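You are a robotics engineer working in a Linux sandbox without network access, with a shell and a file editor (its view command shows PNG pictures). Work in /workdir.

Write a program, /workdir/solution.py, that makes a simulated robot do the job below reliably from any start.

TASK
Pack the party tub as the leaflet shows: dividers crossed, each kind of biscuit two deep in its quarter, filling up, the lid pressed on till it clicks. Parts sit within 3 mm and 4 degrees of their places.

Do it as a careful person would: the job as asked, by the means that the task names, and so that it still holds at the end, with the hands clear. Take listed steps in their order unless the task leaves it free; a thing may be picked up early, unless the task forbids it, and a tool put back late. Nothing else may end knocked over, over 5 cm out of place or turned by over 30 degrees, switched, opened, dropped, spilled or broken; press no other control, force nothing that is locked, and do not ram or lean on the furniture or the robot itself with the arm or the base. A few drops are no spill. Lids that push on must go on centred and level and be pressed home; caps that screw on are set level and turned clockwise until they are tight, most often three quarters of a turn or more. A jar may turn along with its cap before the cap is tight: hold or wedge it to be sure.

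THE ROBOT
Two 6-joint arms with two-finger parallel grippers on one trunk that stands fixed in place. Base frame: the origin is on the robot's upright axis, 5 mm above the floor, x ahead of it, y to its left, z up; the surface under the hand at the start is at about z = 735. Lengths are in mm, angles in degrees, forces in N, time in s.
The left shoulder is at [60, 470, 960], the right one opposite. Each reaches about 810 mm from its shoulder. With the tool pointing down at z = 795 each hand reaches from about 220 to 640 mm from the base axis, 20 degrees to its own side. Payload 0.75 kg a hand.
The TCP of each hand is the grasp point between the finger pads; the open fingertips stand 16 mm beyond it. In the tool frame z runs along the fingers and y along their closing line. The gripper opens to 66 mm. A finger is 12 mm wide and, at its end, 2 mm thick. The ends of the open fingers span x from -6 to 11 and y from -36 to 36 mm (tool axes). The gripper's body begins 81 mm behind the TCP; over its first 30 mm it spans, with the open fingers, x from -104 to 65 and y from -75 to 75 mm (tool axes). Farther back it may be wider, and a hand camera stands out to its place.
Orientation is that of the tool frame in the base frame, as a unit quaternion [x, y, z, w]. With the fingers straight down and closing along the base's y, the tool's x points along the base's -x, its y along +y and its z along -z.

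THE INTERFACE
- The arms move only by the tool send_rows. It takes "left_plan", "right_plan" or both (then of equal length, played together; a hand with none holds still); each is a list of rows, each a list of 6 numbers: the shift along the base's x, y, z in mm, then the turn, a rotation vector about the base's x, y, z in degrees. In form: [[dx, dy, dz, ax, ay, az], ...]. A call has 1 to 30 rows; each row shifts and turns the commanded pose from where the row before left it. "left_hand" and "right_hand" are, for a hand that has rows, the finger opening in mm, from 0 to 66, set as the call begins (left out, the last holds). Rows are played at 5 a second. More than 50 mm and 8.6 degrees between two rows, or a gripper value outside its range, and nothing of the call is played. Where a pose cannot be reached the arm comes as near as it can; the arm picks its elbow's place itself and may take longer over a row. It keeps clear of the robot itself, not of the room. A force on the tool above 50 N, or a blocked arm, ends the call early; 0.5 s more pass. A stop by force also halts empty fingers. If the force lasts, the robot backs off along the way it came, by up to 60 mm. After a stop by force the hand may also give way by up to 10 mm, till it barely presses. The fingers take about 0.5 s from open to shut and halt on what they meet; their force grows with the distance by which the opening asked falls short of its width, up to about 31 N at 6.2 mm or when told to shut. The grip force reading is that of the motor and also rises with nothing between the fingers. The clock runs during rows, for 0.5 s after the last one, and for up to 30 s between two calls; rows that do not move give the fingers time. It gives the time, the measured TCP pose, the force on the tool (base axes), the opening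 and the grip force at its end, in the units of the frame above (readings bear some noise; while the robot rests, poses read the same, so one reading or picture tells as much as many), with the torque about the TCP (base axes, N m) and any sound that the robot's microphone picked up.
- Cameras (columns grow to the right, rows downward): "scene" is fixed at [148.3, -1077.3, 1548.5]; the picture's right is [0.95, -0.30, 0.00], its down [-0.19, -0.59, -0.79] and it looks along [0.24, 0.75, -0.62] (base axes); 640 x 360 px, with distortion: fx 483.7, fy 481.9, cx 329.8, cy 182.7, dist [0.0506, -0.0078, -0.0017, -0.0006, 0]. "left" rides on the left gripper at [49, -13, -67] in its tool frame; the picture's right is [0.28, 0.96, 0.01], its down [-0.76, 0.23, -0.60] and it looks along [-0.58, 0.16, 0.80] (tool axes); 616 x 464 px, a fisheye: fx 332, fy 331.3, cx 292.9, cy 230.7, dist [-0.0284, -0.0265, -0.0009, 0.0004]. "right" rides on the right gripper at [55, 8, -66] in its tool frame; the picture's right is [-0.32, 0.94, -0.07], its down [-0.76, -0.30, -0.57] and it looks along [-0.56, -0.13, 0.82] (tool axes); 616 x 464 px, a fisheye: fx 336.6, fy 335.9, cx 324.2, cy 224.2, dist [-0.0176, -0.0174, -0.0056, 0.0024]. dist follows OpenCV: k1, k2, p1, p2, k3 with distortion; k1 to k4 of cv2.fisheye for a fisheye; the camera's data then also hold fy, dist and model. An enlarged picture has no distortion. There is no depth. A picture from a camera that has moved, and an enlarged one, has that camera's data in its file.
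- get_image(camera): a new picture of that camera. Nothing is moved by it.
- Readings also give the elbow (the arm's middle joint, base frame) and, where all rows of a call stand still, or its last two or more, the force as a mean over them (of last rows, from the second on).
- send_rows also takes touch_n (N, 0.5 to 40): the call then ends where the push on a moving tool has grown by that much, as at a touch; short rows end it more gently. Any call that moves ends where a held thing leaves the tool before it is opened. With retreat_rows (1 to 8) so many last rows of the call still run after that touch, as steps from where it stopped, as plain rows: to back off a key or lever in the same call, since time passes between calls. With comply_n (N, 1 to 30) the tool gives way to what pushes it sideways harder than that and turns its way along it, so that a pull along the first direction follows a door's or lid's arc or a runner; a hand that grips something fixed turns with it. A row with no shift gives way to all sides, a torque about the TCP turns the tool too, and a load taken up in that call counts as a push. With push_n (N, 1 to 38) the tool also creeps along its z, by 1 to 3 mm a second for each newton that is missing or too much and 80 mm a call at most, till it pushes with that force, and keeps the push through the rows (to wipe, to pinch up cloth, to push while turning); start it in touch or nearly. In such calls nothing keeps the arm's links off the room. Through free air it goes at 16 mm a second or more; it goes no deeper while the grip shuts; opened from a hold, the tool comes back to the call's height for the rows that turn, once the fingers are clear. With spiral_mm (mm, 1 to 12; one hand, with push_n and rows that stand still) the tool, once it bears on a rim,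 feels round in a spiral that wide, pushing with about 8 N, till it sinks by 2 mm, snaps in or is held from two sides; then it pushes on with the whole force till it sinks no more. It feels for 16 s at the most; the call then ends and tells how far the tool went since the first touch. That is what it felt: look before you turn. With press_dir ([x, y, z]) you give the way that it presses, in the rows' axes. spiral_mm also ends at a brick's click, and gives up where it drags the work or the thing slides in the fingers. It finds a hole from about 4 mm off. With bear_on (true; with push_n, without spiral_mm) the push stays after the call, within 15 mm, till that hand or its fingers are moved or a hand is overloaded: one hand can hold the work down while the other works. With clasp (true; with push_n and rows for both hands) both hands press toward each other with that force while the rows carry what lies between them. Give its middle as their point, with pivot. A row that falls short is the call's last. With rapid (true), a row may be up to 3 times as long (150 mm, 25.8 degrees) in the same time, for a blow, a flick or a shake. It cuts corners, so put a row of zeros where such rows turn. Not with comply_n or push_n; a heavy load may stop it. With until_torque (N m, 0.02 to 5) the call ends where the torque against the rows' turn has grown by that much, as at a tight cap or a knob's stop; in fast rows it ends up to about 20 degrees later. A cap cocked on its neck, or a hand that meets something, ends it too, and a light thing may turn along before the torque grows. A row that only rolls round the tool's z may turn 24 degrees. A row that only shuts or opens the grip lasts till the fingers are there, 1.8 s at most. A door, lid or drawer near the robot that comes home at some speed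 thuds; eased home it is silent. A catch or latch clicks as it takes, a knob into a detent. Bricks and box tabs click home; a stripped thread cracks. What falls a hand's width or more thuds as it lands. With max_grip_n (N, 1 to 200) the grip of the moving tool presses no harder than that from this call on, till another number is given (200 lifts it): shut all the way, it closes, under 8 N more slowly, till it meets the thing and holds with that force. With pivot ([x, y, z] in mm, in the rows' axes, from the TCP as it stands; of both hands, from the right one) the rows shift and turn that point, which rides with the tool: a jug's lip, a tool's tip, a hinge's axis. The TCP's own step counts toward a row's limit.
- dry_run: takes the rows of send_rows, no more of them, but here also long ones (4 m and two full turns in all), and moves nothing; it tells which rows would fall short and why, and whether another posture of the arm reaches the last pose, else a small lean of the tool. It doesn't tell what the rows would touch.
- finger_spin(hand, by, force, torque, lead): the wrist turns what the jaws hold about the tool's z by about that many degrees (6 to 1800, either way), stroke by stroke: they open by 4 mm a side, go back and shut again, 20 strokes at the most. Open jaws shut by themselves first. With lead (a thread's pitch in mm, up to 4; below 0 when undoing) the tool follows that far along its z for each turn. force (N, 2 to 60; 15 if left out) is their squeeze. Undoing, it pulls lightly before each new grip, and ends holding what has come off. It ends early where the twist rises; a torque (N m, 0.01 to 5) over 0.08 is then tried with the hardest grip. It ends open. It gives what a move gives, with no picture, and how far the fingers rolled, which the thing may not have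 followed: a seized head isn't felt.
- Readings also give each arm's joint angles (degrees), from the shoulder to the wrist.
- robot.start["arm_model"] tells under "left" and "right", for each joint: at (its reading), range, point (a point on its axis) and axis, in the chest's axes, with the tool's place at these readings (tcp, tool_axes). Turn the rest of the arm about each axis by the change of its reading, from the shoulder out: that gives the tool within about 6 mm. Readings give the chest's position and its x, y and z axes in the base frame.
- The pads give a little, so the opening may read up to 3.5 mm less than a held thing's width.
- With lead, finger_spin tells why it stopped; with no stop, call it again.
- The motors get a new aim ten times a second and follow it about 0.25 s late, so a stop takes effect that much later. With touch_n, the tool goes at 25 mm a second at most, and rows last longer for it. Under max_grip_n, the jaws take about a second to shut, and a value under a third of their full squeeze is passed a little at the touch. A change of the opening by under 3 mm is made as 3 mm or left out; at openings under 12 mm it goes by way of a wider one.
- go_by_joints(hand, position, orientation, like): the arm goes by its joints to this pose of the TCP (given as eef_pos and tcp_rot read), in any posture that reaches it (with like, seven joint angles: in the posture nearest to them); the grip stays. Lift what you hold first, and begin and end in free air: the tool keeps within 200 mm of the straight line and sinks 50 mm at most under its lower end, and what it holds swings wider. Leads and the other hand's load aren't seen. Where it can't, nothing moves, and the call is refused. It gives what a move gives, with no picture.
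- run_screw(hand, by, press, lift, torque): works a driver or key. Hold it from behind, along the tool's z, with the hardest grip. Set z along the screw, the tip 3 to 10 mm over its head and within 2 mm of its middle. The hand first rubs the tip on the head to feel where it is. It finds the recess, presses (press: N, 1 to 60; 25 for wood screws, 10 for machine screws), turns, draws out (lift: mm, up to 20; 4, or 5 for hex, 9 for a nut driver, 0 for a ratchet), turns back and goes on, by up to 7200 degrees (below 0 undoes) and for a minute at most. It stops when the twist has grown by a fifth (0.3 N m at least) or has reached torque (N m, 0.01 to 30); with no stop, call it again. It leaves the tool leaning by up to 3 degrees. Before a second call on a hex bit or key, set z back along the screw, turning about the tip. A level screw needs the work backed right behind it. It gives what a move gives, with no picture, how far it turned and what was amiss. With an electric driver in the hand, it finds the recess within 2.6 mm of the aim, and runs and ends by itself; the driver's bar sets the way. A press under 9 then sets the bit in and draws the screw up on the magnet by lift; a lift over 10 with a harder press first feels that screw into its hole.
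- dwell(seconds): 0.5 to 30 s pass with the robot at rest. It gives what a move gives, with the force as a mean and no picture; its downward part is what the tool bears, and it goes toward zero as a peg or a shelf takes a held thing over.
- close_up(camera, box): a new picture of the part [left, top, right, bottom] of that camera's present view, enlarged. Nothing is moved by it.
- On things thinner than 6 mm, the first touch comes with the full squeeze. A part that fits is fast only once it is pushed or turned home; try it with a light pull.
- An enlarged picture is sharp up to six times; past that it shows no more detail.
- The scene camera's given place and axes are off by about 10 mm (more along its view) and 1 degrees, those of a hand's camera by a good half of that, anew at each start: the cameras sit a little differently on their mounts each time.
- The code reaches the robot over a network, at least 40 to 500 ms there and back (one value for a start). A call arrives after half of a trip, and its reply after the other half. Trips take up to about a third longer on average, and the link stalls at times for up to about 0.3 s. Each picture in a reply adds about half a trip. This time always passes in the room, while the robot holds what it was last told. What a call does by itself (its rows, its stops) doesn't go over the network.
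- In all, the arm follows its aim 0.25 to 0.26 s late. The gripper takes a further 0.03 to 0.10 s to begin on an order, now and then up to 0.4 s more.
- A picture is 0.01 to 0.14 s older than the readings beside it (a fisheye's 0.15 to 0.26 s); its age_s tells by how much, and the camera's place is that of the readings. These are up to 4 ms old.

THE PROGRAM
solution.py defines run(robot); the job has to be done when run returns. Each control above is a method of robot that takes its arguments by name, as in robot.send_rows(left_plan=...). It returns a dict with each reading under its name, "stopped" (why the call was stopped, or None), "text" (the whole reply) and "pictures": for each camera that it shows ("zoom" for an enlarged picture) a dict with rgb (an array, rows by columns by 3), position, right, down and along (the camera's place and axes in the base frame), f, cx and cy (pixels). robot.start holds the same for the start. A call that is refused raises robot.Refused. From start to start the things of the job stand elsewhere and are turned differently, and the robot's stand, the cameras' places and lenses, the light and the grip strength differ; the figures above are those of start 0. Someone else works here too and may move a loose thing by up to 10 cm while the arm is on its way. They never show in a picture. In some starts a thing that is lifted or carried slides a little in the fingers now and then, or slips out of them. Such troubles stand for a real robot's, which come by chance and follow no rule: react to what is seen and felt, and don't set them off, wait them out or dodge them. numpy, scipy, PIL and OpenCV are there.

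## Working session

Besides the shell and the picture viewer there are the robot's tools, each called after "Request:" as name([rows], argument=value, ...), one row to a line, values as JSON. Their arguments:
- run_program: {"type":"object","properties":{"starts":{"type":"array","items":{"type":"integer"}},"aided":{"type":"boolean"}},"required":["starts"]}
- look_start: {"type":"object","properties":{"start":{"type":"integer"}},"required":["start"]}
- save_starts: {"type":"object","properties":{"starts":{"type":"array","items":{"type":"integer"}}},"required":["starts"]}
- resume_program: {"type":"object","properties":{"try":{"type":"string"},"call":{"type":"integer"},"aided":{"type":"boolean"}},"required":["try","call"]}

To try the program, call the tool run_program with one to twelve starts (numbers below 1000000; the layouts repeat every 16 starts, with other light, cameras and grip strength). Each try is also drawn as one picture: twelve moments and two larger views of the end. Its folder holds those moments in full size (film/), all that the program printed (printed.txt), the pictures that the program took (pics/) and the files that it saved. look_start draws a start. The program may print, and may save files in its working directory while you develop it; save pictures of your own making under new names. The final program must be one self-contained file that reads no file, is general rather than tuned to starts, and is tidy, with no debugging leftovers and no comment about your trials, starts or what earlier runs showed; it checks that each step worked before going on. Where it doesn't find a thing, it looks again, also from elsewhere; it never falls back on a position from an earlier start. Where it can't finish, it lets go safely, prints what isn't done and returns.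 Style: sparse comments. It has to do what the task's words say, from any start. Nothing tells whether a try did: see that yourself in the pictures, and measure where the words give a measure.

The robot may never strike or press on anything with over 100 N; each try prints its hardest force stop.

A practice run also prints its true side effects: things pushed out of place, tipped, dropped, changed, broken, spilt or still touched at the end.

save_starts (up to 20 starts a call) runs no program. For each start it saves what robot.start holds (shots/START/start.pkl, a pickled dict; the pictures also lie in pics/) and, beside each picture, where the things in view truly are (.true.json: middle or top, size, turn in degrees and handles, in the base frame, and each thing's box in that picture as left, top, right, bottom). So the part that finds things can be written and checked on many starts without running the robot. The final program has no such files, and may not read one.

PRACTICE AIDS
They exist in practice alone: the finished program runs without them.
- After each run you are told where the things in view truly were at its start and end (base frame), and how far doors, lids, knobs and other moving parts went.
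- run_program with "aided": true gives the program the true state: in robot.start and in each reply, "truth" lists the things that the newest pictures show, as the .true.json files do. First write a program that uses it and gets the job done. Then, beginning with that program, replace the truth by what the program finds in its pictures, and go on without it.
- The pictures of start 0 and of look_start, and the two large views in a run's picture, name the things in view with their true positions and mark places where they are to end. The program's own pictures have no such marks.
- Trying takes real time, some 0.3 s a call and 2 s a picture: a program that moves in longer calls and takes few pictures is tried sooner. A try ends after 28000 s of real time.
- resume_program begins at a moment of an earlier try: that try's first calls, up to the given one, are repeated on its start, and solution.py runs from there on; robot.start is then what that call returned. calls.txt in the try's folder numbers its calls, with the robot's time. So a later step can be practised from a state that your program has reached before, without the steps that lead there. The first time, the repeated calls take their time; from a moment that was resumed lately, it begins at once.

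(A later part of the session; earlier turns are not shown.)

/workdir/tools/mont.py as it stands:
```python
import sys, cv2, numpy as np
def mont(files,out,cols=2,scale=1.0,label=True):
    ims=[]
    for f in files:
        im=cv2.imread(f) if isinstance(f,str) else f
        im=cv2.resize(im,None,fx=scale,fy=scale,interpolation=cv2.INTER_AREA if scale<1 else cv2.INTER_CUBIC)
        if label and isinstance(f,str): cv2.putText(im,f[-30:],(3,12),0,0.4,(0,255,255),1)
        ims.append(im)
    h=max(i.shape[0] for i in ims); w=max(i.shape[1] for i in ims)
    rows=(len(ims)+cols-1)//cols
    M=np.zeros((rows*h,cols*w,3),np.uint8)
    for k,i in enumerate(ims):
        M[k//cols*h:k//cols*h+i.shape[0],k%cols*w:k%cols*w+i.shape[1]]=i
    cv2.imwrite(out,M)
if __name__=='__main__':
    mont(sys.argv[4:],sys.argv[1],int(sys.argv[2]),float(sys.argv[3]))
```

Request:
run_program(starts=[0], aided=true)

```text
start 0: the program ran to its end; ended at 4 s after 11 calls; force stops 0; side effects: none; picture: runs/003_start0/film.png
truly, at the start (base frame, mm): party tub middle [383.0, -60.0, 757.0], turned -98.0 degrees; tub divider middle [326.0, -404.0, 759.0], turned -174.0 degrees; tub divider middle [347.0, -438.0, 759.0], turned -175.0 degrees; pandan biscuit middle [371.0, 67.0, 744.0], turned 18.0 degrees; pandan biscuit middle [302.0, 269.0, 744.0], turned -10.0 degrees; chocolate biscuit middle [391.0, 127.0, 744.0], turned 37.0 degrees; chocolate biscuit middle [326.0, 204.0, 744.0], turned -118.0 degrees; strawberry biscuit middle [306.0, 137.0, 744.0], turned 66.0 degrees; strawberry biscuit middle [378.0, 229.0, 744.0], turned 40.0 degrees; butter biscuit middle [385.0, 293.0, 744.0], turned 77.0 degrees; butter biscuit middle [313.0, 83.0, 744.0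], turned -99.0 degrees; tub lid middle [305.0, -270.0, 758.0], turned -165.0 degrees; biscuit tray middle [346.0, 184.0, 739.0], turned -87.0 degrees; lower bearing block middle [356.0, 378.0, 743.0], turned -107.0 degrees; middle bearing block middle [486.0, 348.0, 754.0], turned -96.0 degrees; lower bearing block middle [441.0, 391.0, 743.0], turned -52.0 degrees
truly, at the end (base frame, mm): party tub middle [383.0, -60.0, 757.0], turned -98.0 degrees; tub divider middle [326.0, -404.0, 759.0], turned -174.0 degrees; tub divider middle [347.0, -438.0, 759.0], turned -175.0 degrees; pandan biscuit middle [371.0, 67.0, 744.0], turned 18.0 degrees; pandan biscuit middle [302.0, 269.0, 744.0], turned -10.0 degrees; chocolate biscuit middle [391.0, 127.0, 744.0], turned 37.0 degrees; chocolate biscuit middle [326.0, 204.0, 744.0], turned -118.0 degrees; strawberry biscuit middle [306.0, 137.0, 744.0], turned 66.0 degrees; strawberry biscuit middle [378.0, 229.0, 744.0], turned 40.0 degrees; butter biscuit middle [385.0, 293.0, 744.0], turned 77.0 degrees; butter biscuit middle [313.0, 83.0, 744.0], turned -99.0 degrees; tub lid middle [305.0, -270.0, 758.0], turned -165.0 degrees; biscuit tray middle [346.0, 184.0, 739.0], turned -87.0 degrees; lower bearing block middle [356.0, 378.0, 743.0], turned -107.0 degrees; middle bearing block middle [486.0, 348.0, 754.0], turned -96.0 degrees; lower bearing block middle [441.0, 391.0, 743.0], turned -52.0 degrees
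would fall short': 'row 2, 3, 4, 5 (row 2: the arm is stretched; short by 55.0 mm and 2.0 degrees; no clear posture reaches the last pose from here)', 'truth': [{'name': 'party tub', 'centre': [383.0, -60.0, 757.0], 'size': [153.0, 153.0, 45.0], 'yaw': -98.0, 'tilt': 0, 'foot_top_z': [735.0, 780.0]}, {'name': 'tub divider', 'centre': [326.0, -404.0, 759.0], 'size': [145.0, 3.0, 32.0], 'yaw': -174.0, 'tilt': 0, 'foot_top_z': [742.0, 775.0]}, {'name': 'tub divider', 'centre': [347.0, -438.0, 759.0], 'size': [145.0, 3.0, 32.0], 'yaw': -175.0, 'tilt': 180, 'foot_top_z': [742.0, 775.0]}, {'name': 'pandan biscuit', 'centre': [371.0, 67.0, 744.0], 'size': [40.0, 40.0, 11.0], 'yaw': 18.0, 'tilt': 0, 'foot_top_z': [738.0, 750.0]}, {'name': 'pandan biscuit', 'centre': [302.0, 269.0, 744.0], 'size': [40.0, 40.0, 11.0], 'yaw': -10.0, 'tilt': 0, 'foot_top_z': [738.0, 750.0]}, {'name': 'chocolate biscuit', 'centre': [391.0, 127.0, 744.0], 'size': [40.0, 40.0, 11.0], 'yaw': 37.0, 'tilt': 0, 'foot_top_z': [738.0, 750.0]}, {'name': 'chocolate biscuit', 'centre': [326.0, 204.0, 744.0], 'size': [40.0, 40.0, 11.0], 'yaw': -118.0, 'tilt': 0, 'foot_top_z': [738.0, 750.0]}, {'name': 'strawberry biscuit', 'centre': [306.0, 137.0, 744.0], 'size': [40.0, 40.0, 11.0], 'yaw': 66.0, 'tilt': 0, 'foot_top_z': [738.0, 750.0]}, {'name': 'strawberry biscuit', 'centre': [378.0, 229.0, 744.0], 'size': [40.0, 40.0, 11.0], 'yaw': 40.0, 'tilt': 0, 'foot_top_z': [738.0, 750.0]}, {'name': 'butter biscuit', 'centre': [385.0, 293.0, 744.0], 'size': [40.0, 40.0, 11.0], 'yaw': 77.0, 'tilt': 0, 'foot_top_z': [738.0, 750.0]}, {'name': 'butter biscuit', 'centre': [313.0, 83.0, 744.0], 'size': [40.0, 40.0, 11.0], 'yaw': -99.0, 'tilt': 0, 'foot_top_z': [738.0, 750.0]}, {'name': 'tub lid', 'centre': [305.0, -270.0, 758.0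], 'size': [154.0, 154.0, 31.0], 'yaw': -165.0, 'tilt': 0, 'foot_top_z': [742.0, 773.0]}, {'name': 'biscuit tray', 'centre': [346.0, 184.0, 739.0], 'size': [284.0, 173.0, 9.0], 'yaw': -87.0, 'tilt': 0, 'foot_top_z': [735.0, 744.0]}, {'name': 'lower bearing block', 'centre': [356.0, 378.0, 743.0], 'size': [21.0, 35.0, 17.0], 'yaw': -107.0, 'tilt': 0, 'foot_top_z': [735.0, 751.0]}, {'name': 'middle bearing block', 'centre': [486.0, 348.0, 754.0], 'size': [21.0, 35.0, 38.0], 'yaw': -96.0, 'tilt': 0, 'foot_top_z': [735.0, 773.0]}, {'name': 'lower bearing block', 'centre': [441.0, 391.0, 743.0], 'size': [21.0, 35.0, 17.0], 'yaw': -52.0, 'tilt': 0, 'foot_top_z': [735.0, 751.0]}], 'pictures': {}}
```

```bash
cd /workdir; ls -R runs/003_start0 | head -60; cut -c1-700 runs/003_start0/printed.txt; cat runs/003_start0/calls.txt | cut -c1-200
```

```text
runs/003_start0:
calls.txt
film
film.png
pics
printed.txt
solution.py

runs/003_start0/film:
00_0s.png
01_0s.png
02_0s.png
03_0s.png
04_0s.png
05_0s.png
06_4s.png
07_4s.png
08_4s.png
09_4s.png
10_4s.png
11_4s.png

runs/003_start0/pics:
000_left.json
000_left.png
000_right.json
000_right.png
000_scene.json
000_scene.png
001_zoom.json
001_zoom.png
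002_zoom.json
002_zoom.png
003_zoom.json
003_zoom.png
004_zoom.json
004_zoom.png
005_zoom.json
005_zoom.png
006_zoom.json
006_zoom.png
007_zoom.json
007_zoom.png
010_right.json
010_right.png
dict_keys(['stopped', 'text', 'time_s', 'left_eef_pos', 'left_tcp_rot', 'left_force', 'left_moment', 'left_opening', 'left_grip_force', 'left_joint angles', 'left_elbow', 'right_eef_pos', 'right_tcp_rot', 'right_force', 'right_moment', 'right_opening', 'right_grip_force', 'right_joint angles', 'right_elbow', 'chest position', 'chest axes', 'truth', 'pictures', 'arm_model'])
[{'name': 'party tub', 'centre': [383.0, -60.0, 757.0], 'size': [153.0, 153.0, 45.0], 'yaw': -98.0, 'tilt': 0, 'foot_top_z': [735.0, 780.0]}, {'name': 'tub divider', 'centre': [326.0, -404.0, 759.0], 'size': [145.0, 3.0, 32.0], 'yaw': -174.0, 'tilt': 0, 'foot_top_z': [742.0, 775.0]}, {'name': 'tub divider', 'centre': [347.0, -438.0, 759.0], 'size': [145.0, 3.0, 32.0], 'yaw': -175.0, 'tilt': 180, 'foot_top_z': [742.0, 775.0]}, {'name': 'pandan biscuit', 'centre': [371.0, 67.0, 744.0], 'size': [40.0, 40.0, 11.0], 'yaw': 18.0, 'tilt': 0, 'foot_top_z': [738.0, 750.0]}, {'name': 'pandan biscuit', 'centre': [302.0, 269.0, 744.0], 'size': [40.0, 40.0, 11.0], 'yaw': -10.0, 'tilt': 0, 'foot_top_z': [
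['Refused', 'start']
2.11 times; it has an f, cx and cy of its own
{'position': array([  148.3, -1077.3,  1548.5]), 'right': array([ 0.9537, -0.3009,  0.    ]), 'down': array([-0.1857, -0.5886, -0.7868]), 'along': array([ 0.2367,  0.7503, -0.6172]), 'f': 1021.1, 'cx': 99.3, 'cy': 300.5, 'age_s': 0.063} (358, 640, 3)
0.77 times; it has an f, cx and cy of its own
{'position': array([ 287.6,  -80.6, 1064.7]), 'right': array([0.3211, 0.9453, 0.0583]), 'down': array([ 0.7691, -0.2961,  0.5663]), 'along': array([ 0.5526, -0.137 , -0.8221]), 'f': 258.3, 'cx': 62.0, 'cy': 62.0, 'age_s': 0.249} (616, 616, 3)
time_s: 2.1
left_eef_pos: [336.0, 249.4, 1024.7]
left_tcp_rot: [0.0, 1.0, 0.003, -0.004]
left_force: [-0.3, -1.4, 1.6]
left_mean force: [0.53, -0.95, 0.66]
left_moment: [0.16, 0.08, 0.04]
left_opening: 65.9
left_grip_force: 0.1
left_joint angles: [38.6, -0.3, 0.0, 97.2, 0.1, 83.7, 38.6]
left_elbow: [105.0, 434.1, 1260.2]
right_eef_pos: [342.7, -89.2, 998.0]
right_tcp_rot: [0.0, 1.0, -0.005, -0.004]
right_force: [6.3, 8.3, 5.5]
right_mean force: [6.11, 8.27, 4.48]
right_moment: [-0.29, 0.12, 0.0]
right_opening: 65.9
right_grip_force: 0.0
right_joint angles: [53.4, 24.1, 0.0, 68.2, 0.0, 88.5, 53.3]
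right_elbow: [165.1, -327.9, 1210.0]
right joints allow a turn about the tool's z of: [120.0, -220.0]
chest position: [0.0, -0.1, 959.9]
chest axes: [[1.0, 0.0, 0.0], [0.0, 1.0, 0.0], [0.0, 0.0, 1.0]]
dict_keys(['stopped', 'text', 'time_s', 'left_eef_pos', 'left_tcp_rot', 'left_force', 'left_mean force', 'left_moment', 'left_opening', 'left_grip_force', 'left_joint angles', 'left_elbow', 'right_eef_pos', 'right_tcp_rot', 'right_force', 'right_mean force', 'right_moment', 'right_opening', 'right_grip_force', 'right_joint angles', 'right_elbow', "right joints allow a turn about the tool's z of", 'chest position', 'chest axes', 'truth', 'pictures']) dict_keys([])
time_s: 3.8
left_eef_pos: [336.0, 249.4, 1024.7]
left_tcp_rot: [0.0, 1.0, 0.003, -0.004]
left_force: [0.0, 0.4, 0.0]
left_moment: [0.17, 0.08, 0.06]
left_opening: 65.9
left_grip_force: 0.1
left_joint angles: [38.6, -0.3, 0.0, 97.2, 0.1, 83.7, 38.6]
left_elbow: [105.0, 434.1, 1260.2]
right_eef_pos: [392.2, -89.5, 997.2]
right_tcp_rot: [-0.003, 0.992, -0.007, 0.124]
right_force: [6.4, 7.2, 4.6]
right_moment: [-0.19, 0.31, -0.07]
right_opening: 65.9
right_grip_force: 0.0
right_joint angles: [53.5, 24.1, 0.0, 69.4, -12.1, 78.8, 54.8]
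right_elbow: [164.9, -327.8, 1208.9]
right joints allow a turn about the tool's z of: [120.0, -230.0]
chest position: [0.0, -0.1, 959.9]
chest axes: [[1.0, 0.0, 0.0], [0.0, 1.0, 0.0], [0.0, 0.0, 1.0]]
taken
dict_keys(['stopped', 'text', 'taken', 'truth', 'pictures'])
{'stopped': None, 'text': 'right hand would fall short: row 2, 3, 4, 5 (row 2: the arm is stretched; short by 55.0 mm and 2.0 degrees; no clear posture reaches the last pose from here)', 'right hand would fall short': 'row 2, 3, 4, 5 (row 2: the arm is stretched; short by 55.0 mm and 2.0 degrees; no clear posture reaches the last pose from here)', 'truth': [{'name': 'party tub', 'centre': [383.0, -60.0, 757.0], 'size': [153.0, 153.0, 45.0], 'yaw': -98.0, 'tilt': 0, 'foot_top_z': [735.0, 780.0]}, {'name': 'tub divider', 'centre': [326.0, -404.0, 759.0], 'size': [145.0, 3.0, 32.0], 'yaw': -174.0, 'tilt': 0, 'foot_top_z': [742.0, 775.0]}, {'name': 'tub divider', 'centre': [347.0, -438.0, 759.0]
1 0.1 s close_up
2 0.2 s close_up
3 0.4 s close_up
4 0.5 s close_up
5 0.7 s close_up
6 0.9 s close_up
7 1.0 s close_up
8 2.1 s send_rows
9 3.8 s send_rows
10 3.9 s get_image
11 4.1 s dry_run
```

View /workdir/runs/003_start0/film.png

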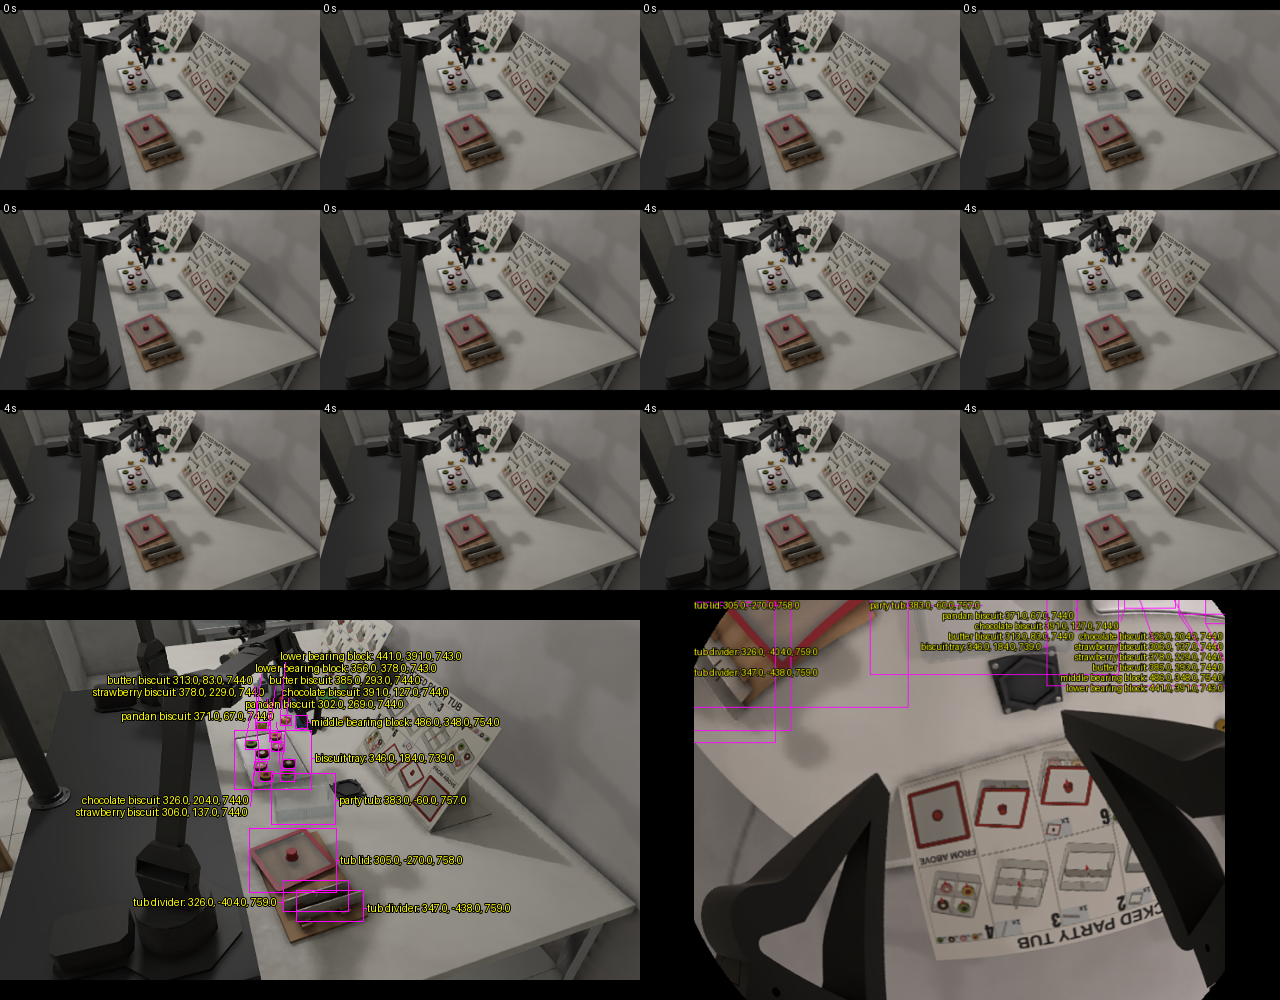

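```bash
cd /workdir; python3 tools/mont.py view/a.png 3 1 runs/003_start0/pics/00[1-7]_zoom.png; cat runs/003_start0/pics/00[4-7]_zoom.json
```

```text
{"position": [287.6, -80.6, 1064.7], "right": [0.3211, 0.9453, 0.0583], "down": [0.7691, -0.2961, 0.5663], "along": [0.5526, -0.137, -0.8221], "f": 258.3, "cx": 62.0, "cy": 62.0, "age_s": 0.249}{"position": [287.6, -80.6, 1064.4], "right": [0.3211, 0.9453, 0.058], "down": [0.7692, -0.296, 0.5663], "along": [0.5524, -0.1372, -0.8222], "f": 640.1, "cx": 149.1, "cy": 639.0, "age_s": 0.253}{"position": [287.6, -80.7, 1064.2], "right": [0.3211, 0.9453, 0.0577], "down": [0.7693, -0.2959, 0.5662], "along": [0.5523, -0.1374, -0.8223], "f": 288.9, "cx": 619.4, "cy": 619.4, "age_s": 0.236}{"position": [286.9, 237.3, 1091.2], "right": [-0.2842, 0.9588, -0.0023], "down": [0.7687, 0.2292, 0.597], "along": [0.5729, 0.1678, -0.8022], "f": 1089.9, "cx": 256.9, "cy": 852.5, "age_s": 0.202}
```

View /workdir/view/a.png

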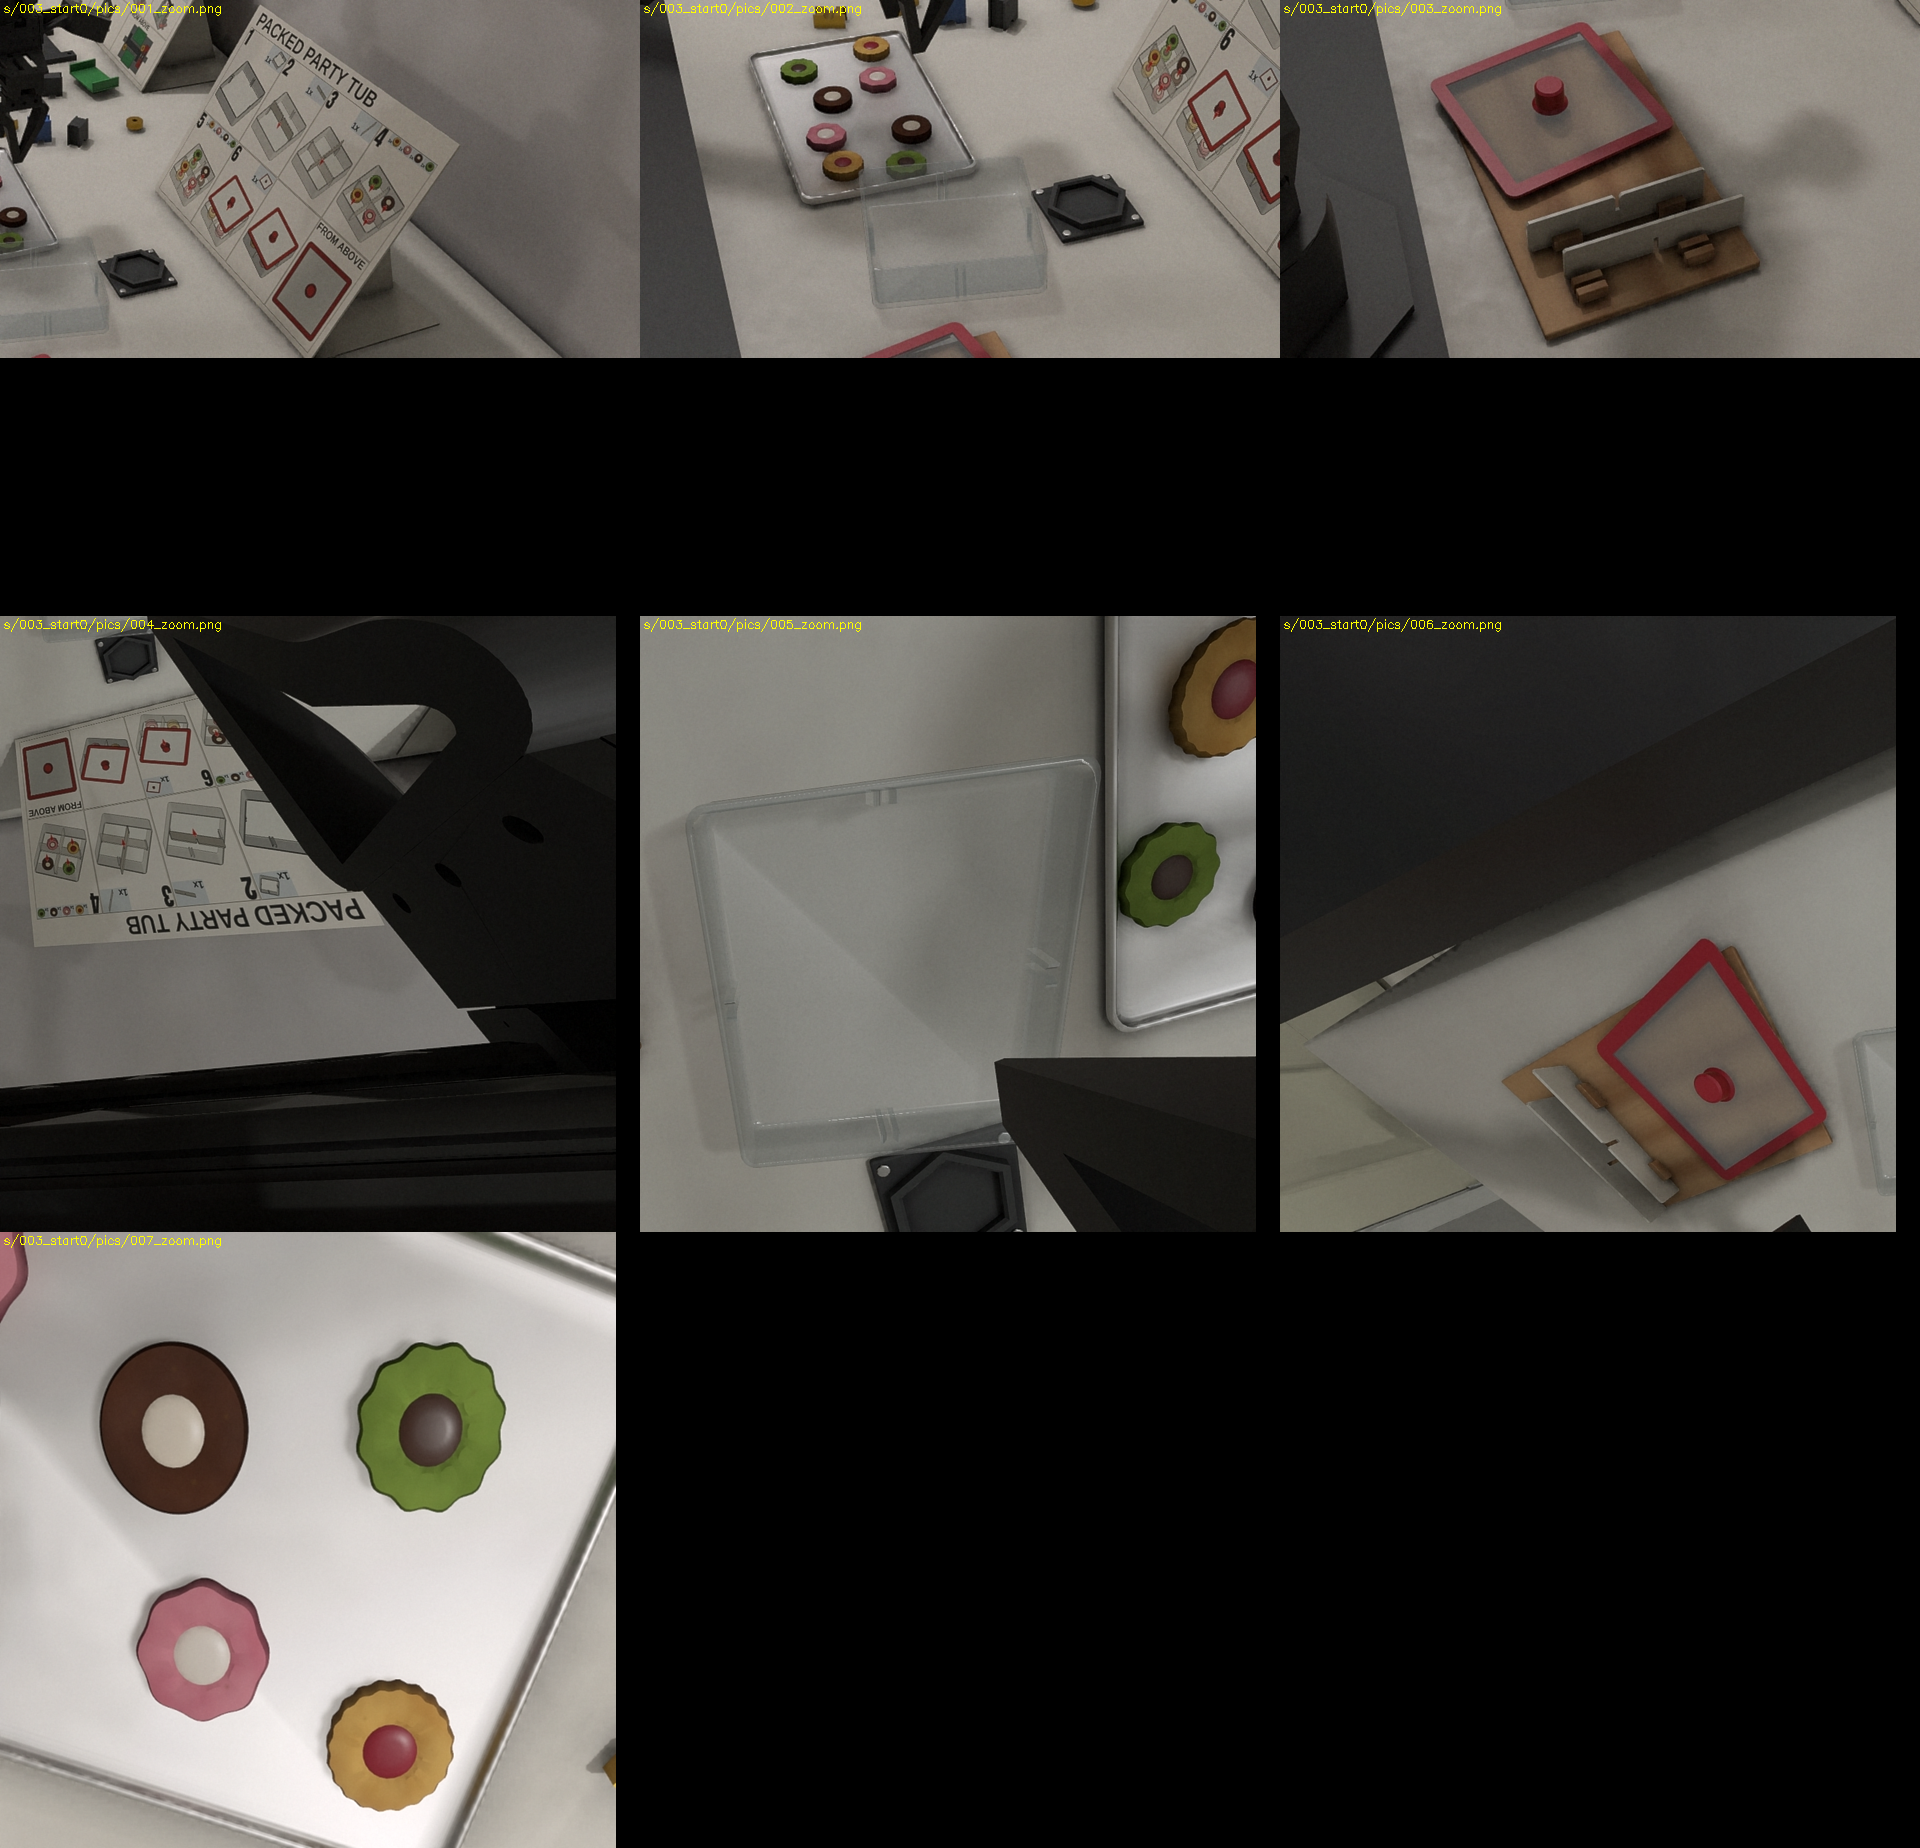

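```bash
cd /workdir; cat > solution.py <<'E'
import numpy as np
# panel-4 pixel by scene camera position
def run(robot):
    s=robot.start
    tub=[t for t in s['truth'] if t['name']=='party tub'][0]['centre']
    tab={(383,-60):(458,135),(401,-345):(340,27),(314,-282):(505,148),(486,-114):(515,103),(422,-43):(505,48),(420,-34):(283,17),(327,-246):(452,112),(374,-251):(520,210),(472,-197):(488,100),(402,-206):(503,80),(405,-177):(265,38),(352,-269):(528,115)}
    k=min(tab,key=lambda k:np.hypot(k[0]-tub[0],k[1]-tub[1]))
    u,v=tab[k]
    robot.close_up(camera='scene',box=[u-48,max(0,v-27),u+48,max(0,v-27)+54])
    if k==(422,-43):
        for b in ([340,0,440,62],[430,0,530,62],[340,58,440,120],[430,58,530,120]):
            robot.close_up(camera='scene',box=b)
E
```

```text
(no output)
```

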